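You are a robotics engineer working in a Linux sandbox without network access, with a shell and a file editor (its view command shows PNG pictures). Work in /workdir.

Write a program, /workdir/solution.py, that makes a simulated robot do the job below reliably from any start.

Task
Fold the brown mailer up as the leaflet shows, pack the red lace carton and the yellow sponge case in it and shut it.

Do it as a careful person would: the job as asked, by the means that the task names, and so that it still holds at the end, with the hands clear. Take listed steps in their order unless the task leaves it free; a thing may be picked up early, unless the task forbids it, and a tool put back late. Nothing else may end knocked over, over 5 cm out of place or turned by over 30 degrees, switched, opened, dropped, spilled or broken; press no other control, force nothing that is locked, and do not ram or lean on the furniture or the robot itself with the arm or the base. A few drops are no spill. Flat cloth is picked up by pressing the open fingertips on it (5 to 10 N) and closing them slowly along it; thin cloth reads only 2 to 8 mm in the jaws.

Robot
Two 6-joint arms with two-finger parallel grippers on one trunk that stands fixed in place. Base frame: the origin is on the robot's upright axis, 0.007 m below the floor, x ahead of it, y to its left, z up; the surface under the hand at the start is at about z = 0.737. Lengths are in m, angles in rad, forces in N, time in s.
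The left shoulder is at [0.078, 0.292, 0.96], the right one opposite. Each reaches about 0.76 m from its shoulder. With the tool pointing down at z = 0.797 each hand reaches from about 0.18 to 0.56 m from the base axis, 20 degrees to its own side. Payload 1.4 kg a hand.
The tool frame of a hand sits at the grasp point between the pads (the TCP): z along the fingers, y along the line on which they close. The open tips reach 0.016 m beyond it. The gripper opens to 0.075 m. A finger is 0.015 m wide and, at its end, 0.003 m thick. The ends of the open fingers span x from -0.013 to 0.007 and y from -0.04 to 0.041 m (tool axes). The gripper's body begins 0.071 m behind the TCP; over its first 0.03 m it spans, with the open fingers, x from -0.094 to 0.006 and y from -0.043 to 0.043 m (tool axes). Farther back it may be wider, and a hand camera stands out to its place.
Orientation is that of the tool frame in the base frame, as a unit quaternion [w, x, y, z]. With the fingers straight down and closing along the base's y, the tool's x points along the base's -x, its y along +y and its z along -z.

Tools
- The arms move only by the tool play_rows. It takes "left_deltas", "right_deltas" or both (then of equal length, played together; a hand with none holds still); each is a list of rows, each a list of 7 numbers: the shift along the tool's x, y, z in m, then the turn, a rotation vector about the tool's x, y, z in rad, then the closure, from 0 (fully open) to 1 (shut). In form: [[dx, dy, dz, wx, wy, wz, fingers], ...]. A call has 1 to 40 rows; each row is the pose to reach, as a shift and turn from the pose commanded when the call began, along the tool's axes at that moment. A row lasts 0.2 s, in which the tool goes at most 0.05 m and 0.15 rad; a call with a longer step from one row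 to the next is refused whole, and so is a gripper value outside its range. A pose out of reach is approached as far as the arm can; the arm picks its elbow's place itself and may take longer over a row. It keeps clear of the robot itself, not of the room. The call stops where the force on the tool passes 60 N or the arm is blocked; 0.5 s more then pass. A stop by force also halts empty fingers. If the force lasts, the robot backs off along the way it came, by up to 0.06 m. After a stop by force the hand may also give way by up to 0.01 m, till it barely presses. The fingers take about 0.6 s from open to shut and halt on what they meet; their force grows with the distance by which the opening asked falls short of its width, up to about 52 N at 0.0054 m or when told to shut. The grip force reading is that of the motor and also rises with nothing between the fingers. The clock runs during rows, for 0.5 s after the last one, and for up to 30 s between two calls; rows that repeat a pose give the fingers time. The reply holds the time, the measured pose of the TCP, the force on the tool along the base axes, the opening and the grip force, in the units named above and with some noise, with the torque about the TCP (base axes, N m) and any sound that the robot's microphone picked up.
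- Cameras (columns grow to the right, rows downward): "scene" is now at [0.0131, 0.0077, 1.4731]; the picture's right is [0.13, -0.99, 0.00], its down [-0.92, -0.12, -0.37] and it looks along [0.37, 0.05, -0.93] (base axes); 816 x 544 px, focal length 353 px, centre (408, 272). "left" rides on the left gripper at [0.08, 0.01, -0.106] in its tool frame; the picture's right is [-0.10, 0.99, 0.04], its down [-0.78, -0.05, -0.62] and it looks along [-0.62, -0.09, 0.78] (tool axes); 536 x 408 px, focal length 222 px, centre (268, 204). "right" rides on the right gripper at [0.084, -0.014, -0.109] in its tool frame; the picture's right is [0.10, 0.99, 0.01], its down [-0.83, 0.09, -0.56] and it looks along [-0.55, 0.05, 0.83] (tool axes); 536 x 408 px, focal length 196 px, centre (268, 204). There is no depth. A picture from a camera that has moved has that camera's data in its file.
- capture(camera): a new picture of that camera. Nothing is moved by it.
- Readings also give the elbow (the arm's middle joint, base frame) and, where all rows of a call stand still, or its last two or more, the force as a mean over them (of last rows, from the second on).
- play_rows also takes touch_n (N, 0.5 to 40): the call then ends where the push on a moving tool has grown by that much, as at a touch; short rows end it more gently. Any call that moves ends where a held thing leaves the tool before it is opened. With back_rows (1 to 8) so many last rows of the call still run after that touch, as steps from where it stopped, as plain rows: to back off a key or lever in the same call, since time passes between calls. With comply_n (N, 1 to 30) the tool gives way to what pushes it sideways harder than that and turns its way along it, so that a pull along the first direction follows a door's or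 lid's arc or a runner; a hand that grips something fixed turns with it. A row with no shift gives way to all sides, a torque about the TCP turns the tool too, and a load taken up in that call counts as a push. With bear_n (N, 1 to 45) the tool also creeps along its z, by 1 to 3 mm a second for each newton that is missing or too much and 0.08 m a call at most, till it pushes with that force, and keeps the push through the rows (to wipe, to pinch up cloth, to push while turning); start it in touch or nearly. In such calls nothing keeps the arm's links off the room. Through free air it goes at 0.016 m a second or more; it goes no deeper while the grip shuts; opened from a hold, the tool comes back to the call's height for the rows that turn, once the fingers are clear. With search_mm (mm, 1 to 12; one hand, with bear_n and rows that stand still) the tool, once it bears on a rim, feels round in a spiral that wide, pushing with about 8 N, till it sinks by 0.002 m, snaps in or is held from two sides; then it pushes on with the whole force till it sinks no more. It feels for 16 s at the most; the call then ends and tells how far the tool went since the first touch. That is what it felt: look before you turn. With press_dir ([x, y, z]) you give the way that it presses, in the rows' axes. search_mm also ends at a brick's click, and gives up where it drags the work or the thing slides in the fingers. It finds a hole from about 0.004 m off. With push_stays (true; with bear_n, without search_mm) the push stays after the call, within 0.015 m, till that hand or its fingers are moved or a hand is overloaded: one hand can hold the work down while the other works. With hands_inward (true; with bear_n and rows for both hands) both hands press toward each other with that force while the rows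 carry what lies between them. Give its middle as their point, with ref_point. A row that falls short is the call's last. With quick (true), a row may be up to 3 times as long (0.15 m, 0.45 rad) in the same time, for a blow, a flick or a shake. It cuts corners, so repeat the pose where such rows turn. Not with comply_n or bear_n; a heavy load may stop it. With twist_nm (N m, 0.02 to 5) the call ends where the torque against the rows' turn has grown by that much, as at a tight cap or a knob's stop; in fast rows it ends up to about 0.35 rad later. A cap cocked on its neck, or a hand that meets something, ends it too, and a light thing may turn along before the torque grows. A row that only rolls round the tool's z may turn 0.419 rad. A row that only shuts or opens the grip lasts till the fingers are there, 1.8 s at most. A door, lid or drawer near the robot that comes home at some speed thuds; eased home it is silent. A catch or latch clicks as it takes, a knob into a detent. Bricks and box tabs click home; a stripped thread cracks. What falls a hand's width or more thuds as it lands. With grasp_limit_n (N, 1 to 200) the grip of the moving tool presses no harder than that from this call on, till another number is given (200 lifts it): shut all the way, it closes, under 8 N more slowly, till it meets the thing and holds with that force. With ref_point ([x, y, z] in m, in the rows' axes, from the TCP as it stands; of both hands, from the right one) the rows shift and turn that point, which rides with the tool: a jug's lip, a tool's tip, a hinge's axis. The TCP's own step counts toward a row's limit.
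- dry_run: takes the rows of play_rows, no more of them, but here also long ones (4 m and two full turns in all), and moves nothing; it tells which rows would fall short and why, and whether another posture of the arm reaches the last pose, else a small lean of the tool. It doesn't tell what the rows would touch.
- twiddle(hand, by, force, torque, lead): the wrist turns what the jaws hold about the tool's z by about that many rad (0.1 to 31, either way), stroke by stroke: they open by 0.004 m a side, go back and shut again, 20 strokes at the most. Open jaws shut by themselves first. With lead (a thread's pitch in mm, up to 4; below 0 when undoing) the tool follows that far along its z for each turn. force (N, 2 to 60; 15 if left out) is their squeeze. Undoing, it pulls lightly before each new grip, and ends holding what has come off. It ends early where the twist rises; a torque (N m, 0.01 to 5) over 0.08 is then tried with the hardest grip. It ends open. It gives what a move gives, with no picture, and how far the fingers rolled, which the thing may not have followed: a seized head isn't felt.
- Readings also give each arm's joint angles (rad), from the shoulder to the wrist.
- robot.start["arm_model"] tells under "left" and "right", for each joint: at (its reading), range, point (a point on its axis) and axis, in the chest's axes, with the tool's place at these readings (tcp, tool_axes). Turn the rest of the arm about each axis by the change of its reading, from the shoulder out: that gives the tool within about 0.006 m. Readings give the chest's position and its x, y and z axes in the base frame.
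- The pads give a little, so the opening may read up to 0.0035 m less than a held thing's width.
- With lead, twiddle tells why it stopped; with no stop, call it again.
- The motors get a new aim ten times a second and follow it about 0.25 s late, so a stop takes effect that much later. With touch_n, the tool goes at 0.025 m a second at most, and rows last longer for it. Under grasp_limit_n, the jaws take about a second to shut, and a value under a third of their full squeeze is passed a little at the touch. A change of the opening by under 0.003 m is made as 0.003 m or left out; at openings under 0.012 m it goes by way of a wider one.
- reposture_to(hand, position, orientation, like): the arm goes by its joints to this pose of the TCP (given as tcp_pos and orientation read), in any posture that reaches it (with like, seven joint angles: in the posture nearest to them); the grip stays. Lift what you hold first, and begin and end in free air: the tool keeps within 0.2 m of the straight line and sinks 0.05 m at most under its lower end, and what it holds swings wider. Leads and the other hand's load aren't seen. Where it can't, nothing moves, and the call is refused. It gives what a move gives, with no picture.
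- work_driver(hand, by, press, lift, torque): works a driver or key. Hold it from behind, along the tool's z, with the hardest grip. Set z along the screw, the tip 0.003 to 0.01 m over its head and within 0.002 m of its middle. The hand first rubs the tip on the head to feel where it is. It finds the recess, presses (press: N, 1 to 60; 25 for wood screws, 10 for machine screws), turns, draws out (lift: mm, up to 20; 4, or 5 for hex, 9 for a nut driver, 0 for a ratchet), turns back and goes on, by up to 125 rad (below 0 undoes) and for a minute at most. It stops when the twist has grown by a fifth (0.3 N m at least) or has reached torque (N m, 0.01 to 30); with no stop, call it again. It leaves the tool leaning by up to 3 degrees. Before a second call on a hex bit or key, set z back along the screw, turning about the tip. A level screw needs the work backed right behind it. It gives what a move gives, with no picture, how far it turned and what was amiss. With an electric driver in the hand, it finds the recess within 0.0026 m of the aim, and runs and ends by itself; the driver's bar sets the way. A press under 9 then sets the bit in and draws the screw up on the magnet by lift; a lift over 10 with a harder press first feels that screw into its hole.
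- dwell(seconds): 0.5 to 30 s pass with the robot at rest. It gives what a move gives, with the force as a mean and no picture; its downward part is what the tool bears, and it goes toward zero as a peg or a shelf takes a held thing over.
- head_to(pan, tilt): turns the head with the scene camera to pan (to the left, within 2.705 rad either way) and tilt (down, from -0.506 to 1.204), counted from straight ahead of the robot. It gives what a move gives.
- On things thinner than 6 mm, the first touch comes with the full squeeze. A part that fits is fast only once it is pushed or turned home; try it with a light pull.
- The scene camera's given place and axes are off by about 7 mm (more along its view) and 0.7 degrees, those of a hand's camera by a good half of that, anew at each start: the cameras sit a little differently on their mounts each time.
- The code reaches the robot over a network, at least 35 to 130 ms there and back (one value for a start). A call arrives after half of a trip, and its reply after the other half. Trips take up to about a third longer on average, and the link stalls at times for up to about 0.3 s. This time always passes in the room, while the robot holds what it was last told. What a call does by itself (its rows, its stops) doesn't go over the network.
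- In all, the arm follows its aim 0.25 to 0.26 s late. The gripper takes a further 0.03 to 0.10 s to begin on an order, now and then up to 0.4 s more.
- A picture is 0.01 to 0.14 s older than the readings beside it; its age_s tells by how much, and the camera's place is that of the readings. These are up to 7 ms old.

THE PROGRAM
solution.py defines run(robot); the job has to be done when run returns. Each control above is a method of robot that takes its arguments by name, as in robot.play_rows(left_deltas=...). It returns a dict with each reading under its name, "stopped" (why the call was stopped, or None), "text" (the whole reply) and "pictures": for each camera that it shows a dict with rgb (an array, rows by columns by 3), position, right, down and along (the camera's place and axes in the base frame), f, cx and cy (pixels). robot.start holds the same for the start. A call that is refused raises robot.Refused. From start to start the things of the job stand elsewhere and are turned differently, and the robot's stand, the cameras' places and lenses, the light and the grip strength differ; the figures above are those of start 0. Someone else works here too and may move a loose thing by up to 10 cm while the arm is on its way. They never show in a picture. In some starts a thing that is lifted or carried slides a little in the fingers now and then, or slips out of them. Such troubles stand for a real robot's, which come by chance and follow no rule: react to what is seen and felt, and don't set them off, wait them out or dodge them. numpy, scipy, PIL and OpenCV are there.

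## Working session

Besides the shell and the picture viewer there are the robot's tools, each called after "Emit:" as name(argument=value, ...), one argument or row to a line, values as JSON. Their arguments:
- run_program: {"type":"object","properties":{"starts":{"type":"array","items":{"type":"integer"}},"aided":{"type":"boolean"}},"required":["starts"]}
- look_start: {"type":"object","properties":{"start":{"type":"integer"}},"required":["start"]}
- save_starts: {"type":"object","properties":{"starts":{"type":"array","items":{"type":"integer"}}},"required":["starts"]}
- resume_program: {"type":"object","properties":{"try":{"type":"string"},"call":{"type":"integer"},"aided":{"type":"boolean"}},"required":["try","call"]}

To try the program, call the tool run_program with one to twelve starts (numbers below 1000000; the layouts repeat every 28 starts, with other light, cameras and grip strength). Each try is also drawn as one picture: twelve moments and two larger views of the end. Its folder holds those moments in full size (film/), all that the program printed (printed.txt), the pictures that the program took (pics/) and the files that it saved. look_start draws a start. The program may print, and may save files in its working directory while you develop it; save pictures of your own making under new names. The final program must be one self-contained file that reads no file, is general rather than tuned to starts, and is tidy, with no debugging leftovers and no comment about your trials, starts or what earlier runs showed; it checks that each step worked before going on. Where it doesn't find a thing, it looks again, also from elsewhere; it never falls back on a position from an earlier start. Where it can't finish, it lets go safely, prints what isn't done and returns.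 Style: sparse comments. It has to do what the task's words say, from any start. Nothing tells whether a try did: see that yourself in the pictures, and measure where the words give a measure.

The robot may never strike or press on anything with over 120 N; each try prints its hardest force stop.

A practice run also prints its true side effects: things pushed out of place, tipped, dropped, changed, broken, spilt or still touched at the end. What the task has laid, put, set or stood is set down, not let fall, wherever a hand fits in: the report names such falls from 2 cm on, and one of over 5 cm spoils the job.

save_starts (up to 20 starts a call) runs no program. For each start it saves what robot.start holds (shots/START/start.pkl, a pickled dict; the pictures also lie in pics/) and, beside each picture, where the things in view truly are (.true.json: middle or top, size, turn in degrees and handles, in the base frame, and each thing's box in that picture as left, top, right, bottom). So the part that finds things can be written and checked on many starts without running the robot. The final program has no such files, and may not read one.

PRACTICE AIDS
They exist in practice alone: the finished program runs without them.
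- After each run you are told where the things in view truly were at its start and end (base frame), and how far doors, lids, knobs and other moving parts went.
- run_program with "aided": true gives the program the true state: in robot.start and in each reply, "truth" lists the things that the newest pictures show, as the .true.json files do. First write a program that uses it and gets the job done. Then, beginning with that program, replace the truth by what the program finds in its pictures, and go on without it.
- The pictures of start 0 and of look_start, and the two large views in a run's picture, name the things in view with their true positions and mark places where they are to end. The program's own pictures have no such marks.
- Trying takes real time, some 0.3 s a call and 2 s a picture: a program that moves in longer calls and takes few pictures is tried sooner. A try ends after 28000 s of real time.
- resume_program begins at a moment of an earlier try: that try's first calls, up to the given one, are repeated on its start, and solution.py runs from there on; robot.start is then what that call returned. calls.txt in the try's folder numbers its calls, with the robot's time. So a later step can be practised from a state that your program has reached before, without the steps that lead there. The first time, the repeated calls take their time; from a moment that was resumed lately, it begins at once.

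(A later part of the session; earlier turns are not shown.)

```bash
cd /workdir; ls; wc -l src/*.py dev/*; cat src/a_geom.py src/b_model.py
```

```text
__pycache__
dev
pics
runs
shots
solution.py
src
start0
      153 src/a_geom.py
       97 src/b_model.py
      198 src/c_world.py
       94 src/d_motion.py
       67 src/e_job.py
      106 src/f_fold.py
       98 src/z_dev.py
       28 dev/base0.py
        3 dev/build.sh
       25 dev/e1.py
       18 dev/e2.py
       34 dev/fake.py
       70 dev/fit0.py
    49592 dev/fit_004_start1.pkl
    22063 dev/fit_004_start13.pkl
    28874 dev/fit_005_start13.pkl
    51145 dev/fit_005_start21.pkl
       62 dev/geo.py
       60 dev/kin0.py
       54 dev/kin1.py
        2 dev/log
       34 dev/mos.py
       16 dev/show.py
        9 dev/t1.py
       15 dev/t2.py
       22 dev/t3.py
       37 dev/util.py
       22 dev/x.py
   152998 total
"""Folds the mailer, packs the carton and the case in it and shuts it.

Lengths are in mm; poses are 4x4 matrices. The box frame has its origin on the
table under the middle of the mailer's floor, X to the right, Y toward the lid.
"""
import re

import cv2
import numpy as np
from scipy.ndimage import map_coordinates
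from scipy.spatial.transform import Rotation

HANDS = ("left", "right")
SIDE = {"left": -1, "right": 1}
OTHER = {"left": "right", "right": "left"}
MAX_OPENING = 75.0


class Failed(Exception):
    pass


def sind(a):
    return np.sin(np.radians(a))


def cosd(a):
    return np.cos(np.radians(a))


def unit(v):
    return v / np.maximum(np.linalg.norm(v, axis=-1, keepdims=True), 1e-9)


def rot(v):
    return cv2.Rodrigues(np.array(v, float))[0]


def rotvec(R):
    return Rotation.from_matrix(R).as_rotvec()


def pose(p=(0, 0, 0), R=np.eye(3)):
    T = np.eye(4)
    T[:3, :3], T[:3, 3] = R, p
    return T


def inv(T):
    return pose(-T[:3, 3] @ T[:3, :3], T[:3, :3].T)


def apply(T, points):
    return np.asarray(points, float) @ T[:3, :3].T + T[:3, 3]


def planar(x, y, z, yaw):
    return pose((x, y, z), rot([0, 0, np.radians(yaw)]))


def nudged(T, twist):
    """T shifted and turned about its own origin, along the outer axes."""
    return pose(T[:3, 3] + twist[:3], rot(twist[3:]) @ T[:3, :3])


def between(A, B):
    return np.r_[B[:3, 3] - A[:3, 3], rotvec(B[:3, :3] @ A[:3, :3].T)]


# ---------------------------------------------------------------- the arms

WRIST_TO_TCP = np.array([44.0, 0, 166.2])
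TIP = pose((0, 0, 16.0))
JOINT_STIFFNESS = 1000 * np.array([270, 400, 400, 25, 18, 14])
JOINT_RANGE = np.array([[-2.583, 3.019], [-1.536, 2.059], [0.45, 3.054],
                        [-1.536, 1.536], [0.035, 3.107], [-2.059, 2.059]])


def joints_for(hand, T):
    """Joint angles for a TCP pose; NaN where it is too far."""
    s, R = SIDE[hand], T[:3, :3]
    w = T[:3, 3] - R @ WRIST_TO_TCP - [60, -300 * s, 960]
    azimuth = np.arctan2(w[1], w[0])
    A = rot([0, 0, -azimuth]) @ R
    swing, pitch = -np.arcsin(A[1, 2]), np.arctan2(A[0, 2], A[2, 2]) % (2 * np.pi)
    B = rot([-swing, 0, 0]) @ rot([0, -pitch, 0]) @ A
    r = np.hypot(w[0], w[1]) - 20 - 74.1 * np.sin(pitch)
    z = w[2] - 74.1 * np.cos(pitch)
    upper, fore = 264.0, np.hypot(60, 245)
    c = (r * r + z * z - upper ** 2 - fore ** 2) / (2 * upper * fore)
    bend = np.arccos(c) if abs(c) <= 1 else np.nan
    shoulder = np.arctan2(r, z) - np.arctan2(fore * np.sin(bend), upper + fore * np.cos(bend))
    elbow = bend + np.arctan2(60, 245)
    return np.array([s * azimuth, shoulder, elbow, pitch - shoulder - elbow,
                     np.pi / 2 + s * swing, s * np.arctan2(B[1, 0], B[0, 0])])


def joint_margin(q):
    if np.isnan(q).any():
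        return -1.0
    return min((q - JOINT_RANGE[:, 0]).min(), (JOINT_RANGE[:, 1] - q).min())


def chain(hand, q):
    """The TCP pose, and a point on and the direction of each joint's axis."""
    s = SIDE[hand]
    R = rot([0, 0, s * q[0]])
    points = [np.array([60, -300.0 * s, 960])]
    axes = [np.array([0, 0, 1.0 * s])] + [R[:, 1]] * 3
    points.append(points[0] + 20 * R[:, 0])
    for angle, link in zip(q[1:4], ([0, 0, 264], [-60, 0, 245], [0, 0, 74.1])):
        R = R @ rot([0, angle, 0])
        points.append(points[-1] + R @ link)
    axes.append(s * R[:, 0])
    R = R @ rot([s * (q[4] - np.pi / 2), 0, 0]) @ rot([0, 0, s * q[5]])
    axes.append(s * R[:, 2])
    return pose(points[-1] + R @ WRIST_TO_TCP, R), np.array(points + points[-1:]), np.array(axes)


def error_basis(hand, q):
    """Columns: what one standard deviation of each flaw of the arm does to the TCP."""
    T, points, axes = chain(hand, q)
    tcp, along = T[:3, 3], T[:3, 2]

    def turns(a, p):
        return np.hstack([np.cross(a, tcp - p), a])

    def shifts(a):
        return np.hstack([a, 0 * a])

    centres = np.array([points[0], points[1:3].mean(0), points[2:4].mean(0), points[4],
                        points[4] + 10 * along, points[4] + 80 * along])
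    weights = np.outer([0, 1.3, 0.85, 0.46, 0.35, 0.75], [0, 0, -9.81e-3])
    load = np.array([np.cross(centres[j:] - points[j], weights[j:]).sum(0) @ axes[j]
                     for j in range(6)])
    J = turns(axes, points)
    travel = q - [0.5, 0.6, 1.6, 0.8, 1.57, 0]
    return np.vstack([J * np.c_[[0.01, 0.01, 0.012, 0.03, 0.025, 0.03]],
                      (J * np.c_[load * [0, 0.0005, 0.002, 0.01, 0.03, 0]])[1:5],
                      J * np.c_[0.004 * travel],
                      0.01 * turns(np.eye(3)[:2], points[0]),
                      5 * shifts(np.eye(3)),
                      1.5 * shifts(unit(np.diff(points[1:5], axis=0)))]).T


ARM_FLAWS = 24


def give(hand, tip, force):
    """The twist by which a command has to lie beyond the fingertips for them to push with a force."""
    _, points, axes = chain(hand, joints_for(hand, tip @ inv(TIP)))
    J = np.hstack([np.cross(axes, tip[:3, 3] - points), axes])
    return J[:, :3] @ force / JOINT_STIFFNESS @ J


# ---------------------------------------------------------------- the mailer

HALF_THICKNESS = 1.5


def mirrored(half):
    return half + [(-x, y) for x, y in reversed(half)]


def make_panels():
    """name: (parent, point on the crease, crease axis, outline in the flat blank)."""
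    panels = {
        "floor": (None, (0, 0), (1, 0), mirrored([(108.3, 66.5), (108.3, -66.5)])),
        "front": ("floor", (0, -66.5), (-1, 0),
                  mirrored([(105, -66.5), (105, -129.5), (10, -129.5), (5, -121)])),
        "back": ("floor", (0, 66.5), (1, 0), mirrored([(105, 129.5), (105, 66.5)])),
        "lid": ("back", (0, 129.5), (1, 0), mirrored([(97, 259.2), (97, 129.5)])),
        "tuck": ("lid", (0, 259.2), (1, 0), mirrored([(75, 316), (87, 311), (92.5, 298), (93.2, 259.2)])),
    }
    ear = [(105, 127.2), (143, 124.3), (168, 111.3), (168, 74), (164, 70), (105, 70)]
    wing = [(97, 251.8), (151.9, 232.6), (151.8, 186.5), (143, 170), (134, 156), (125, 145.5),
            (116, 137.5), (107, 132.5), (97, 131.5)]
    for hand, s in SIDE.items():
        for name, parent, x, outline in (
                ("front ear", "front", 105, [(x, -y) for x, y in reversed(ear)]),
                ("back ear", "back", 105, ear),
                ("wing", "lid", 97, wing),
                ("outer", "floor", 108.3, [(108.3, 68), (171.3, 68), (171.3, -68), (108.3, -68)]),
                ("top", hand + " outer", 171.3, [(171.3, 63.5), (178.1, 63.5), (178.1, -63.5), (171.3, -63.5)]),
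                ("inner", hand + " top", 178.1, [(178.1, 63.5), (240, 60.5), (240, 48), (243, 46), (243, 24),
                                                 (240, 22), (240, -22), (243, -24), (243, -46), (240, -48),
                                                 (240, -60.5), (178.1, -63.5)])):
            panels[f"{hand} {name}"] = (parent, (s * x, 0), (0, -s), [(s * x, y) for x, y in outline][::s])
    return {name: (parent, np.array([*point, HALF_THICKNESS]), np.array([*axis, 0.0]),
                   np.array([(x, y, HALF_THICKNESS) for x, y in outline]))
            for name, (parent, point, axis, outline) in panels.items()}


PANELS = make_panels()
NAMES = list(PANELS)
CREASES = NAMES[1:]


def panel_poses(folds):
    poses = {None: np.eye(4)}
    for name, (parent, point, axis, _) in PANELS.items():
        R = rot(axis * np.radians(folds.get(name, 0)))
        poses[name] = poses[parent] @ pose(point - R @ point, R)
    return np.array([poses[name] for name in NAMES])


def panel_pose(name, folds):
    return panel_poses(folds)[NAMES.index(name)]


def make_edge_samples(spacing=5):
    panel, points, tangents = [], [], []
    for i, name in enumerate(NAMES):
        outline = PANELS[name][3]
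        for a, b in zip(outline, np.roll(outline, -1, 0)):
            length = np.linalg.norm(b - a)
            if length > 8:
                for u in np.linspace(3, length - 3, int(length / spacing)):
                    panel.append(i)
                    points.append(a + u * unit(b - a))
                    tangents.append(unit(b - a))
    return np.array(panel), np.array(points), np.array(tangents)


def hangs_on(name, crease):
    return name is not None and (name == crease or hangs_on(PANELS[name][0], crease))


EDGE_PANEL, EDGE_POINT, EDGE_TANGENT = make_edge_samples()
CARRIES = np.array([[hangs_on(name, crease) for crease in CREASES] for name in NAMES])


def in_polygon(outline, xy):
    a, b = outline[None, :, :2], np.roll(outline, -1, 0)[None, :, :2]
    x, y = xy[:, None, 0], xy[:, None, 1]
    spans = (a[..., 1] > y) != (b[..., 1] > y)
    at = a[..., 0] + (y - a[..., 1]) * (b[..., 0] - a[..., 0]) / (b[..., 1] - a[..., 1] + 1e-12)
    return (spans & (x < at)).sum(1) % 2 == 1


def first_hit(poses, eye, points):
    """Distance along each ray from the eye through a point to the nearest panel, and that panel."""
    depth, which = np.full(len(points), np.inf), np.full(len(points), -1)
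    rays = unit(points - eye)
    for i, (name, T) in enumerate(zip(NAMES, poses)):
        origin, d = apply(inv(T), eye), rays @ T[:3, :3]
        t = (HALF_THICKNESS - origin[2]) / (d[:, 2] + 1e-12)
        hit = (t > 0) & (t < depth) & in_polygon(PANELS[name][3], origin + t[:, None] * d)
        depth[hit], which[hit] = t[hit], i
    return depth, which
```

```bash
cd /workdir; cat src/c_world.py
```

```text
# ---------------------------------------------------------------- seeing

def camera_reading(picture):
    R = np.stack([picture[k] for k in ("right", "down", "along")], 1)
    return pose(1000 * np.array(picture["position"]), Rotation.from_matrix(R).as_matrix())


def sample(image, uv):
    return map_coordinates(image, [uv[..., 1], uv[..., 0]], order=1, mode="nearest")


class View:
    def __init__(self, camera, picture):
        self.camera, self.reading = camera, camera_reading(picture)
        self.f, self.centre = picture["f"], np.array([picture["cx"], picture["cy"]]) - 0.5
        self.rgb = np.asarray(picture["rgb"])
        self.size = np.array(self.rgb.shape[1::-1])
        self.red = cv2.GaussianBlur(self.rgb[..., 0].astype(np.float32), (0, 0), 0.6)
        logs = np.log(cv2.GaussianBlur(self.rgb.astype(np.float32), (0, 0), 0.8) + 3)
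        self.warmth, self.blueness = logs[..., 0] - logs[..., 1], logs[..., 2] - logs[..., 1]

    def project(self, C, points):
        d = (points - C[:3, 3]) @ C[:3, :3]
        return self.centre + self.f * d[..., :2] / np.maximum(d[..., 2:], 1e-3)

    def shows(self, uv, margin=5):
        return ((uv > margin) & (uv < self.size - 1 - margin)).all(-1)


class World:
    """One Gaussian belief about the flaws of arms and cameras, the mailer's place and its folds."""

    LENS = {"scene": np.arange(0, 6), "left": np.arange(6, 12), "right": np.arange(12, 18)}
    ARM = {"left": 18 + np.arange(ARM_FLAWS), "right": 18 + ARM_FLAWS + np.arange(ARM_FLAWS)}
    PLACE = 18 + 2 * ARM_FLAWS + np.arange(4)
    FOLD = PLACE[-1] + 1 + np.arange(len(CREASES))
    PLAY = FOLD[-1] + 1 + np.arange(6)

    def __init__(self, start):
        self.mount = {h: inv(tcp_reading(start, h)) @ camera_reading(start["pictures"][h]) for h in HANDS}
        self.x = np.zeros(self.PLAY[-1] + 1)
        self.P = np.eye(len(self.x))
        self.reset(self.LENS["scene"], 0, [5, 5, 8, 0.008, 0.008, 0.008])
        for h in HANDS:
            self.reset(self.LENS[h], 0, [3, 3, 6, 0.005, 0.005, 0.005])
        self.reset(self.PLACE, [380, 0, 732, -90], [100, 100, 8, 30])
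        self.reset(self.FOLD, 0, 0.05)
        self.hues = {}

    def reset(self, index, value, spread):
        self.x[index] = value
        self.P[index, :] = self.P[:, index] = 0
        self.P[index, index] = np.square(spread)

    def expect(self, crease, angle, spread):
        self.reset(self.FOLD[CREASES.index(crease)], angle, spread)

    def loosen(self, shift, turn):
        self.P[self.PLACE, self.PLACE] += np.square([shift, shift, 0, turn])

    @property
    def box(self):
        return planar(*self.x[self.PLACE])

    @property
    def folds(self):
        return dict(zip(CREASES, self.x[self.FOLD]))

    def true_tcp(self, hand, T):
        q = joints_for(hand, T)
        if np.isnan(q).any():
            raise Failed(f"a pose is out of the {hand} arm's reach")
        return nudged(T, error_basis(hand, q) @ self.x[self.ARM[hand]])

    def command_for(self, hand, wanted):
        T = wanted
        for _ in range(3):
            T = nudged(T, between(self.true_tcp(hand, T), wanted))
        if joint_margin(joints_for(hand, T)) < 0.02:
            print(hand, np.round(wanted, 2), joints_for(hand, T))  # DEV
            raise Failed(f"a pose is out of the {hand} arm's range")
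        return T

    def camera(self, view):
        """The camera's true pose, and its derivative (a twist about the lens) by the belief."""
        name, J = view.camera, np.zeros((6, len(self.x)))
        C = view.reading
        if name in HANDS:
            T = C @ inv(self.mount[name])
            J[:, self.ARM[name]] = error_basis(name, joints_for(name, T))
            J[:, self.PLAY] = np.eye(6)
            C = nudged(T, J @ self.x) @ self.mount[name]
            J[:3] += np.cross(J[3:].T, C[:3, 3] - T[:3, 3]).T
        e = self.x[self.LENS[name]]
        J[:, self.LENS[name]] = np.kron(np.eye(2), C[:3, :3])
        return C @ pose(e[:3], rot(e[3:])), J

    def outline(self, view, C):
        """Visible points of the mailer's silhouette: panel, place, pixel and outward normal."""
        poses = self.box @ panel_poses(self.folds)
        R, eye = poses[EDGE_PANEL, :3, :3], C[:3, 3]
        points = np.einsum("nij,nj->ni", R, EDGE_POINT) + poses[EDGE_PANEL, :3, 3]
        tangents = np.einsum("nij,nj->ni", R, EDGE_TANGENT)
        across = unit(np.cross(points - eye, tangents))
        across *= np.sign((across * np.cross(R[:, :, 2], tangents)).sum(1))[:, None]
        points += HALF_THICKNESS * np.sign((across * R[:, :, 2]).sum(1))[:, None] * R[:, :, 2]
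        uv = view.project(C, points)
        t = unit(view.project(C, points + tangents) - uv)
        normals = np.c_[-t[:, 1], t[:, 0]]
        gain = ((view.project(C, points + across) - uv) * normals).sum(1)
        normals *= np.sign(gain)[:, None]
        keep = view.shows(uv)
        for pixels in (1, 4):
            beside = points + across * pixels / np.maximum(abs(gain), 0.05)[:, None]
            keep[keep] = first_hit(poses, eye, beside[keep])[1] < 0
        return EDGE_PANEL[keep], points[keep], uv[keep], normals[keep]

    def slopes(self, view, C, J_camera, panel, points, normals):
        """How far each edge point moves across its edge in the picture, by the belief."""
        uv = view.project(C, points)
        g = np.stack([((view.project(C, points + 0.1 * e) - uv) * normals).sum(1) * 10 for e in np.eye(3)], 1)
        J = -np.hstack([g, np.cross(points - C[:3, 3], g)]) @ J_camera
        J[:, self.PLACE] = np.c_[g, np.radians(np.cross(points - self.box[:3, 3], g)[:, 2])]
        for k, T in enumerate((self.box @ panel_poses(self.folds))[1:]):
            _, point, axis, _ = PANELS[CREASES[k]]
            moment = np.cross(points - apply(T, point), g) @ T[:3, :3] @ axis
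            J[:, self.FOLD[k]] = np.radians(moment) * CARRIES[panel, k]
        return J

    def find_edges(self, view, uv, normals, reach):
        """Offset of the best step from card to table along each normal, and where there is one."""
        card, table = self.hues[view.camera]
        steps = np.arange(-np.ceil(reach.max()) - 3, np.ceil(reach.max()) + 3.01, 0.5)
        line = uv[:, None] + normals[:, None] * steps[:, None]
        share = (sample(view.warmth, line) - table) / (card - table)
        red = sample(view.red, line)
        offsets = steps[6:-6]
        drop = red[:, 5:-7] - red[:, 7:-5]
        score = drop * (share[:, :-12] > 0.72) * (share[:, 12:] < 0.33) * (red[:, 2:-10] > 1.15 * red[:, 10:-2])
        score = score * np.maximum(1 - 0.5 * (offsets / reach[:, None]) ** 2, 0) * (abs(offsets) <= reach[:, None])
        best = score.argmax(1)
        near = np.maximum(drop, 0) ** 2 * (abs(offsets - offsets[best][:, None]) <= 1.5)
        return near @ offsets / (near.sum(1) + 1e-9), score.max(1) > 2

    def observe(self, view, rounds=9):
        """Fits the belief to a picture; gives the number of edge points that then agree."""
        self.reset(self.PLAY, 0, [0.6, 0.6, 0.5, 0.002, 0.002, 0.002])
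        x0, information = self.x.copy(), np.linalg.inv(self.P)
        for k in range(rounds):
            C, J_camera = self.camera(view)
            panel, points, uv, normals = self.outline(view, C)
            if len(uv) < 15:
                self.x = x0
                return 0
            J = self.slopes(view, C, J_camera, panel, points, normals)
            spread = np.sqrt(np.einsum("ni,ni->n", J @ self.P, J))
            reach = np.clip(3 * spread, 0, 40) * 0.65 ** max(k - 1, 0) + 2.5
            offset, found = self.find_edges(view, uv, normals, reach)
            scale = np.maximum(reach / 3.5, 0.8)
            weight = found / (1 + (offset / scale) ** 2) / 1.2 ** 2
            H = information + J.T @ (J * weight[:, None])
            self.x = self.x + np.linalg.solve(H, J.T @ (weight * offset) - information @ (self.x - x0))
        self.P = np.linalg.inv(H)
        agree = found & (abs(offset) < 1.5)
        dev_seen(self, view, uv, agree)  # DEV
        return int(agree.sum())

    def search_blank(self, view, reach, turns):
        """Best place and turn of the flat blank within reach of the believed ones, and its score."""
        cell, half = 4, 85
        x, y, z, yaw = self.x[self.PLACE]
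        span = cell * np.arange(-half - reach // cell, half + reach // cell + 1)
        X, Y = np.meshgrid(x + span, y + span)
        uv = view.project(self.camera(view)[0], np.stack([X, Y, 0 * X + z + 3], -1))
        seen = view.shows(uv, 1)
        warmth = sample(view.warmth, uv)
        table = np.percentile(warmth[seen], 12)
        level = warmth - table
        sign = ((seen & (level > 0.22) & (level < 0.75)) * 1.0 - (seen & (level < 0.12))).astype(np.float32)
        best = (-np.inf,)
        for turn in yaw + turns:
            mask = np.zeros((2 * half + 1,) * 2, np.uint8)
            for _, _, _, outline in PANELS.values():
                corners = apply(planar(0, 0, 0, turn), outline)[:, :2] / cell + half
                cv2.fillPoly(mask, [np.round(corners).astype(np.int32)], 1)
            rim = cv2.dilate(mask, np.ones((15, 15), np.uint8))
            _, score, _, (i, j) = cv2.minMaxLoc(cv2.matchTemplate(sign, (2.0 * mask - rim).astype(np.float32),
                                                                 cv2.TM_CCORR))
            if score / rim.sum() > best[0]:
                best = (score / rim.sum(), i, j, turn, mask > 0, rim > mask)
        score, i, j, turn, inside, around = best
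        window = np.s_[j:j + 2 * half + 1, i:i + 2 * half + 1]
        if score > 0.15:
            self.hues[view.camera] = (np.median(warmth[window][inside & (sign[window] > 0)]),
                                      np.median(warmth[window][around & (sign[window] < 0)]))
        return np.array([x + span[i + half], y + span[j + half], z, turn]), score
```

```bash
cd /workdir; cat src/d_motion.py src/e_job.py
```

```text
# ---------------------------------------------------------------- moving

UPRIGHT = np.array([[0, -1, 0], [-1, 0, 0], [0, 0, -1.0]])
AHEAD = planar(0, 0, 0, -90)


def aim(spin=0, to_x=0, to_y=0):
    """Fingers down and camera at the front, spun about Z, then pointed toward X and Y (degrees)."""
    return rot(np.radians([to_y, -to_x, 0])) @ rot([0, 0, np.radians(spin)]) @ UPRIGHT


def sided(hand, T):
    return T if hand == "right" else np.diag([-1, 1, 1, 1]) @ T @ np.diag([1, -1, 1, 1])


def lean(degrees):
    """Leans a hand outward, about Y."""
    return rot([0, np.radians(degrees), 0])


def polar(radius, angle, behind=0):
    """A point in the XZ plane, that far behind a panel that stands at the angle."""
    return np.array([radius * cosd(angle) + behind * sind(angle), 0, radius * sind(angle) - behind * cosd(angle)])


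def tcp_reading(reply, hand):
    w, x, y, z = reply[hand + "_orientation"]
    return pose(1000 * np.array(reply[hand + "_tcp_pos"]), Rotation.from_quat([x, y, z, w]).as_matrix())


class Arms:
    """Moves the true fingertips along waypoints: (position, orientation, opening)."""

    def __init__(self, robot, world):
        self.robot, self.world, self.reply = robot, world, robot.start
        self.command = {h: tcp_reading(robot.start, h) for h in HANDS}
        self.opening = {h: min(1000 * robot.start[h + "_width"], MAX_OPENING) for h in HANDS}
        self.heard = ""

    def target(self, hand):
        return self.world.true_tcp(hand, self.command[hand]) @ TIP

    def tip(self, hand):
        return self.world.true_tcp(hand, tcp_reading(self.reply, hand)) @ TIP

    def width(self, hand):
        return 1000 * self.reply[hand + "_width"]

    def move(self, frame, paths, speed=150, settle=0, **options):
        """Both hands pass their n-th waypoints together; speed is in mm/s."""
        tracks = {h: [(self.target(h), self.opening[h])] for h in paths}
        for i in range(max(map(len, paths.values()))):
            legs, count = {}, 1
            for h, path in paths.items():
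                p, R, opening = path[min(i, len(path) - 1)]
                T, was = tracks[h][-1]
                twist = between(T, frame @ pose(p, R))
                legs[h] = T, twist, was, opening
                count = max(count, np.linalg.norm(twist[:3]) / (0.2 * speed),
                            np.linalg.norm(twist[3:]) / 0.13, abs(opening - was) / 25)
            count = int(np.ceil(count - 0.02))
            for h, (T, twist, was, opening) in legs.items():
                tracks[h] += [(nudged(T, twist * k / count), was + (opening - was) * k / count)
                              for k in range(1, count + 1)]
        rows = {h: [(self.world.command_for(h, T @ inv(TIP)), opening)
                    for T, opening in track[1:] + track[-1:] * settle] for h, track in tracks.items()}
        while any(rows.values()):
            rows = self.play(rows, options)

    def play(self, rows, options):
        """Plays as many rows as fit in a call and gives back those that are left."""
        deltas = {}
        for h, track in rows.items():
            steps = [(inv(self.command[h]) @ T, opening) for T, opening in track[:40]]
            deltas[h + "_deltas"] = [np.r_[D[:3, 3] / 1000, rotvec(D[:3, :3]),
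                                           np.clip(1 - opening / MAX_OPENING, 0, 1)].tolist()
                                     for D, opening in steps]
        self.reply = self.robot.play_rows(**deltas, **options)
        for h, track in rows.items():
            self.command[h], self.opening[h] = track[:40][-1]
        dev_played(self, rows)  # DEV
        stop = self.reply["stopped"]
        if not stop and "out of reach" not in self.reply["text"]:
            return {h: track[40:] for h, track in rows.items()}
        count = max(map(len, rows.values()))
        rows = {h: rows.get(h) or [(self.command[h], self.opening[h])] * count for h in HANDS}
        self.command = {h: tcp_reading(self.reply, h) for h in HANDS}
        if "left the tool" not in str(stop):
            raise Failed("a move fell short: " + str(stop or "out of reach"))
        done = min(int(re.search(r"row (\d+)", stop)[1]), count) - 1
        return {h: [(nudged(self.command[h], between(self.command[h], track[done][0]) / 2), track[done][1])]
                + track[done:] for h, track in rows.items()}


# ---------------------------------------------------------------- the job

class Job:
    def __init__(self, robot):
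        self.robot = robot
        self.world = World(robot.start)
        self.arms = Arms(robot, self.world)

    def view(self, camera):
        reply = self.robot.capture(camera=camera)
        dev_truth(reply)  # DEV
        DEV['log'].append(['pic', DEV['call'], camera, reply, self.world.x.copy(), self.world.P.copy()])  # DEV
        return View(camera, reply["pictures"][camera])

    def look(self, camera):
        count = self.world.observe(self.view(camera))
        DEV['log'][-1] += [self.world.x.copy(), self.world.P.copy()]  # DEV
        return count

    def go(self, hands, path, speed=150, settle=0, **options):
        """Waypoints are written for the right hand and may end in a force to push with."""
        box, paths = self.world.box, {}
        for hand in [hands] if hands in HANDS else hands:
            for p, R, opening, *force in path:
                T = box @ sided(hand, pose(p, R))
                if force:
                    T = nudged(T, give(hand, T, box[:3, :3] @ (force[0] * np.array([SIDE[hand], 1, 1]))))
                paths.setdefault(hand, []).append((T[:3, 3], T[:3, :3], opening))
        self.arms.move(np.eye(4), paths, speed, settle, **options)

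    def tip(self, hand):
        return sided(hand, inv(self.world.box) @ self.arms.tip(hand))

    def target(self, hand):
        return sided(hand, inv(self.world.box) @ self.arms.target(hand))

    def lag(self, hand):
        return self.target(hand)[:3, 3] - self.tip(hand)[:3, 3]

    def park(self, *hands):
        self.arms.move(AHEAD, {h: [((SIDE[h] * 400, 300, 930), aim(), 0)] for h in hands}, 220)

    def find_blank(self):
        world = self.world
        self.park(*HANDS)
        view = self.view("scene")
        place, score = world.search_blank(view, 240, np.arange(-72, 73, 3))
        print('blank', place, score, world.hues)  # DEV
        world.reset(world.PLACE, place, [30, 30, 8, 5])
        world.observe(view)

    def calibrate(self):
        world = self.world
        x, y, z, _ = world.x[world.PLACE]
        frame = planar(x, y, z, -90)
        stations = [(130, -30, 170, 0, 0, 10), (150, 0, 70, 0, 0, 0), (130, 0, 70, -75, -25, 0),
                    (130, 130, 80, 0, 0, 35), (150, 20, 90, 45, -35, 0)]
        for k, (dx, dy, dz, spin, to_x, to_y) in enumerate(stations):
            self.arms.move(frame, {h: [((s * dx, dy, dz), aim(s * spin, s * to_x, to_y), 0)]
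                                   for h, s in SIDE.items()}, 200, settle=2)
            for h in HANDS:
                view = self.view(h)
                if k == 0:
                    world.search_blank(view, 60, np.arange(-8, 9, 2))
                world.observe(view)
```

```bash
cd /workdir; cat src/f_fold.py src/z_dev.py; cat dev/x.py; cat dev/build.sh dev/log
```

```text
    def press(self, hand, xy, R, height=100):
        self.go(hand, [((*xy, height), R, 0), ((*xy, 12), R, 0)])
        self.go(hand, [((*xy, -4), R, 0), ((*xy, 0), R, 0, (0, 0, -25))], 40)

    def hold_floor(self, hand, x, y, tilt):
        self.press(hand, (x, y), aim(0, -tilt, 5))

    def leave(self, hand):
        T = self.tip(hand)
        self.go(hand, [((*T[:2, 3], 100), T[:3, :3], self.arms.opening[hand]), ((210, 0, 110), aim(0, 0, 10), 0)])

    def pry(self, hand, y):
        """Lifts a flat ear by the friction of one pad on its edge, until its crease takes a set."""
        R = lean(7) @ aim(0, 0, 8 * (y > 0))
        to_centre = MAX_OPENING / 2 * R[:, 1]

        def pad(radius, angle, z, force=(0, 0, 0)):
            return polar(radius, angle) + (105, y, z) + to_centre, R, MAX_OPENING, force

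        self.go(hand, [pad(69, 0, 90), pad(69, 0, 12)])
        self.go(hand, [pad(69, 0, -4), pad(69, 0, -4, (0, 0, -12))], 40)
        table = (self.tip(hand)[:3, 3] - to_centre)[2]
        self.go(hand, [pad(60, 0, table, (-10, 0, -10))], 50)
        self.go(hand, [pad(60, 0, table, (-10, 0, 2))], 4)
        self.go(hand, [pad(60, a, table, polar(-10, a)) for a in np.linspace(5, 32, 6)], 15, 15)
        held = np.linalg.norm(self.lag(hand)) > 10
        self.go(hand, [pad(75, 32, 0), pad(75, 32, 30)], 80)
        return held

    def pinch_back_ear(self, hand, wall, to_y):
        """Gives the hand's waypoint as a function of the back wall's angle and the mailer's tipping."""
        grip = inv(panel_pose("back", {"back": wall}))[:3, :3] @ aim(0, 0, to_y)

        def holding(angle, tipping=np.eye(4), opening=0, above=0):
            T = tipping @ panel_pose("back", {"back": angle}) @ pose((105, 102, 36), grip) @ pose((0, 0, -above))
            return T[:3, 3], T[:3, :3], opening

        p, R, _ = holding(wall, above=45)
        self.go(hand, [(p + (0, -15, 25), aim(0, 0, to_y + 8), 40), (p, R, 40), holding(wall, opening=40)], 120)
        self.go(hand, [holding(wall)], settle=2)
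        return holding

    def start_walls(self, hand):
        """Tips the floor up from the held front wall, then lowers it from the back wall."""
        self.press(OTHER[hand], (60, -82), aim(90, -10, 0))
        holding = self.pinch_back_ear(hand, 0, 3)
        self.go(hand, [holding(0, panel_pose("front", {"front": -a})) for a in (10, 20, 30, 40, 48)], 70, 15)
        self.go(OTHER[hand], [((60, -82, 25), aim(90, -10, 0), 0)])
        self.go(hand, [holding(54 - a, panel_pose("front", {"front": -a})) for a in (40, 30, 20, 10, 0)], 70)
        self.press(OTHER[hand], (60, -35), aim(90, -10, 0), 25)
        self.go(hand, [holding(38), holding(24), holding(24, opening=40), holding(24, opening=40, above=55)], 70)

    def crease(self, hand, hinge, grip, top, tilts):
        """Gets under a pried panel and bends it over."""
        def finger(point, angle):
            return apply(hinge, point), hinge[:3, :3] @ lean(np.interp(angle, (20, 70), tilts)) @ grip, 0

        self.go(hand, [finger((78, 0, 60), 0), finger((75, 0, 1), 0)], 100)
        arc = [finger(polar(48, a, 2), a) for a in np.linspace(12, top, 10)]
        self.go(hand, [finger((55, 0, 1), 0)], 40)
        self.go(hand, arc[:3], 40)
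        self.go(hand, arc[3:6], 40)
        self.go(hand, arc[6:], 40, 25)
        self.go(hand, arc[:3:-1] + [finger((40, 0, 90), 50)], 100)

    def turn_front_ears(self, top):
        def holding(angle, opening=0, above=0):
            T = panel_pose("right front ear", {"front": 85, "right front ear": angle})
            T = T @ pose((140, -103 - above, 1.5), rot([np.pi / 2, 0, 0]) @ aim(-90, -8))
            return T[:3, 3], T[:3, :3], opening

        self.go(HANDS, [holding(10, 60, 70), holding(10, 60)], 120)
        self.go(HANDS, [holding(10)], settle=2)
        for hand in HANDS:
            self.go(hand, [holding(a) for a in np.linspace(20, top, 10)], 60, 20)
            self.go(hand, [holding(a) for a in (125, 105, 85)], 100)
        self.go(HANDS, [holding(85, 40), holding(85, 40, 70)], 100)

    def raise_back(self, hand, wall, top, to_y):
        holding = self.pinch_back_ear(hand, wall, to_y)
        self.go(hand, [holding(a) for a in np.linspace(wall, top, 6)[1:]], 70, 15)
        return holding

    def roll_side(self, hand, lower):
        def fingers(point, tilt, opening=0, to_y=30):
            R = lean(tilt) @ aim(0, 0, to_y)
            return point + (0, 8, 0) - opening / 2 * R[:, 1], R, opening

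        def rising(angle, out=0):
            return fingers(polar(132, angle) + (107 + out, 0, -12), 35, 0, np.interp(angle, (15, 50), (10, 30)))

        def over(angle):
            tilt = np.interp(angle, (180, 210, 240, 270), (30, 25, 15, 0))
            point = polar(6.8, 45 + angle / 2) + polar(45, angle, 2) + (108.3, 0, 64.5)
            return fingers(point, tilt, MAX_OPENING if angle < 170 else (110 - point[0]) / cosd(tilt))

        p, R, _ = rising(15, 22)
        self.go(hand, [(p + (0, 0, 70), R, 0), (p, R, 0), rising(15)], 120)
        lower()
        self.go(hand, [rising(a) for a in (25, 40)], 60)
        self.go(hand, [rising(a) for a in (55, 70)], 60)
        for angles in ((90,), (110, 135), (160, 180), (195, 210), (225, 240), (255,), (270,)):
            self.go(hand, [over(a) for a in angles], 40)
        self.go(hand, [((105, 8, 20), aim(0, 0, 30), 0)], settle=3)



import pickle, time, os
np.set_printoptions(precision=1, suppress=True, linewidth=200)
DEV = dict(n=0, log=[], verbose=True, call=0, out=None)
_print = print
def print(*a, **k):
    k['file'] = DEV['out']; k['flush'] = True
    _print(*a, **k)
class Counted:
    def __init__(s, r): s.r = r; s.start = r.start; s.Refused = r.Refused
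    def __getattr__(s, n):
        def f(**k):
            out = getattr(s.r, n)(**k); DEV['call'] += 1
            return out
        return f
def dev_played(arms, rows):
    r = arms.reply
    DEV['log'].append(('play', DEV['call'], {k: v for k, v in r.items() if k != 'pictures'}, dict(arms.command), dict(arms.opening), arms.world.x.copy(), arms.world.P.copy()))
    extra = [l for l in r['text'].split('\n') if not l.startswith(('left_', 'right_', 'left joints', 'right joints', 'chest', 'head', 'time_s'))]
    B = inv(arms.world.box)
    s = '#%d t%.0f' % (DEV['call'], r['time_s'])
    for h in HANDS:
        p = (B @ arms.tip(h))[:3, 3]; e = p - (B @ arms.target(h))[:3, 3]
        if h in rows or np.linalg.norm(e - DEV.get('e' + h, e)) > 1.5:
            DEV['e' + h] = e
            s += ' | %s %s e%s F%s w%.0f' % (h[0].upper() if h in rows else h[0], p.round(0).astype(int).tolist(), e.round(0).astype(int).tolist(), (B[:3, :3] @ r[h + '_contact_force']).round(0).astype(int).tolist(), arms.width(h))
    f = dev_names(r.get('truth', [])); was = DEV.setdefault('f', {})
    ch = {k: f[k] for k in CREASES if k in f and abs(f[k] - was.get(k, 0)) > 0.9}; was.update(ch)
    for t in r.get('truth', []):
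        if t['name'] == 'brown mailer':
            m = (t['centre'], t['yaw'], t['tilt'])
            if m != DEV.get('m'): s += ' BOX%s %s %s' % m
            DEV['m'] = m
    if DEV['verbose'] or extra: print(s.replace(', ', ','), dev_short(ch), *extra)
def dev_names(truth):
    return {t['name'].replace('brown mailer ', '').replace(' wall', '').replace('lid wing', 'wing').replace(' flap', ''): t['now'] for t in truth if 'now' in t}
def dev_draw(world, view, im=None, k=1):
    im = view.rgb.copy() if im is None else im
    C = world.camera(view)[0]
    poses = world.box @ panel_poses(world.folds)
    pts = np.einsum('nij,nj->ni', poses[EDGE_PANEL, :3, :3], EDGE_POINT) + poses[EDGE_PANEL, :3, 3]
    vis = first_hit(poses, C[:3, 3], pts)[0] > np.linalg.norm(pts - C[:3, 3], axis=1) - 4
    uv = view.project(C, pts[vis])
    for u in uv[view.shows(uv)]: cv2.circle(im, tuple(np.round((u + .5) * k - .5).astype(int)), 0 if k == 1 else 1, (0, 255, 255), -1)
    return im
def dev_seen(world, view, uv, agree):
    DEV['n'] += 1
    im = dev_draw(world, view)
    for u, a in zip(uv, agree): cv2.circle(im, tuple(np.round(u).astype(int)), 1, (255, 0, 255) if a else (255, 0, 0), -1)
    cv2.imwrite('seen_%02d.jpg' % DEV['n'], im[..., ::-1])
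    print('  seen', DEV['n'], view.camera, agree.sum(), 'of', len(uv), world.x[world.PLACE], dev_short({k: v for k, v in world.folds.items() if abs(v) > 1}))
def dev_short(f):
    return ' '.join('%s=%.0f' % (k.replace('left ', 'L').replace('right ', 'R').replace('front ear', 'fe').replace('back ear', 'be'), v) for k, v in f.items())
def dev_truth(r):
    if 'truth' not in r: return
    f = {}
    for t in r['truth']:
        n = t['name'].replace('brown mailer ', '').replace(' wall', '').replace('lid wing', 'wing').replace(' flap', '')
        if 'now' in t: f[n] = t['now']
        if n == 'brown mailer': print('  TRUE', t['centre'], t['yaw'], 'tilt', t['tilt'], end=' ')
    print(dev_short({k: f[k] for k in CREASES if k in f and abs(f[k]) > 0.6})); DEV.setdefault('f', {}).update(f)
    return f
def dev_run(robot, resume, body):
    DEV['out'] = open('log.txt', 'w')
    robot = Counted(robot)
    if resume:
        run, call = resume; DEV['call'] = call
        log = pickle.load(open('/workdir/runs/%s/log.pkl' % run, 'rb'))
        if run.startswith('006'): log = log[:1] + [(e[0], e[1] - 1, *e[2:]) for e in log[1:]]
        robot.start = log[0][3]
    job = Job(robot)
    if resume:
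        job.world.mount, job.world.hues = log[0][1:3]
        e = [e for e in log if e[0] == 'play' and e[1] <= call][-1]
        job.arms.command, job.arms.opening, job.arms.reply = dict(e[3]), dict(e[4]), e[2]
        e = [e for e in log[1:] if e[1] <= call][-1]
        job.world.x, job.world.P = e[-2].copy(), e[-1].copy()
    DEV['log'].append(('head', job.world.mount, job.world.hues, robot.start))
    if resume: DEV['log'] += [e for e in log[1:] if e[1] <= call and e[0] == 'play']
    try:
        body(job)
    except Exception:
        import traceback; print(''.join(l for l in traceback.format_exc().splitlines(True) if not l.strip().startswith(('~', '^'))))
    pickle.dump(DEV['log'], open('log.pkl', 'wb'))
def dev_tr(j, cam='scene'):
    v = j.view(cam); return v
def dev_f(j, cam):
    j.view(cam)
    r = DEV['log'][-1][3]
    return {t['name'].replace('brown mailer ', '').replace(' wall', '').replace('lid wing', 'wing').replace(' flap', ''): t['now'] for t in r['truth'] if 'now' in t}
def dev_dry(robot, deltas):
    r = robot.dry_run(**deltas)
    if r['text'] not in DEV.setdefault('dry', set()): print('DRY', {k: v for k, v in r.items() if k != 'truth'})
    DEV['dry'].add(r['text'])
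def dev_look(j, h):
    a = j.tip(h); j.look(h); b = j.tip(h)
    print('   tip moved', between(a, b)[:3], np.degrees(between(a, b)[3:]), 'play', j.world.x[j.world.PLAY][:3], np.degrees(j.world.x[j.world.PLAY][3:]))
def body(j):
    hand='right'
    def fingers(point, tilt, opening=0, to_y=30):
        R = lean(tilt) @ aim(0, 0, to_y)
        return point + np.array((0, 8, 0)) - opening / 2 * R[:, 1], R, opening
    def over(angle,r=45):
        tilt = np.interp(angle, (180, 210, 240, 270), (30, 25, 15, 0))
        point = polar(6.8, 45 + angle / 2) + polar(r, angle, 2) + (108.3, 0, 64.5)
        return fingers(point, tilt, MAX_OPENING if angle < 170 else (110 - point[0]) / cosd(tilt))
    grip = inv(panel_pose("back", {"back": 27}))[:3, :3] @ aim(0, 0, 3)
    T=panel_pose("back", {"back": 91}) @ pose((105, 102, 36), grip)
    j.go('left',[(T[:3,3],T[:3,:3],0,(0,0,-12))],40)
    j.go(hand,[fingers((88,0,78),25,35)],50)
    j.go(hand,[(*fingers((88,0,66),25,28),(0,0,-12))],30,10)
    for a,r in ((200,20),(220,28),(240,35),(255,42),(270,45)): j.go(hand,[over(a,r)],40)
    R=aim(0,0,30)
    j.go('right',[((105,8,20),R,0)],settle=3)
    j.go('right',[((105,8,20),R,0,(0,0,-25))],30,settle=3)
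    j.go('right',[((105,8,20),R,0,(0,0,-25))],30,settle=3,grasp_limit_n=12)
    j.go('right',[((105,8,15),R,0)],30,grasp_limit_n=200)
    j.go('right',[((105,8,15),R,30)],settle=3)
def run(robot): dev_run(robot, ('037_start13',138), body)
#!/bin/bash
# usage: build.sh exp.py
cd /workdir && cat src/a_geom.py src/b_model.py src/c_world.py src/d_motion.py src/e_job.py src/[f-y]_*.py src/z_dev.py dev/$1 > solution.py && python3 -m py_compile solution.py
#!/bin/bash
d=$(ls -d /workdir/runs/${1:-*} | tail -1); echo $d; cut -c1-260 $d/log.txt
```

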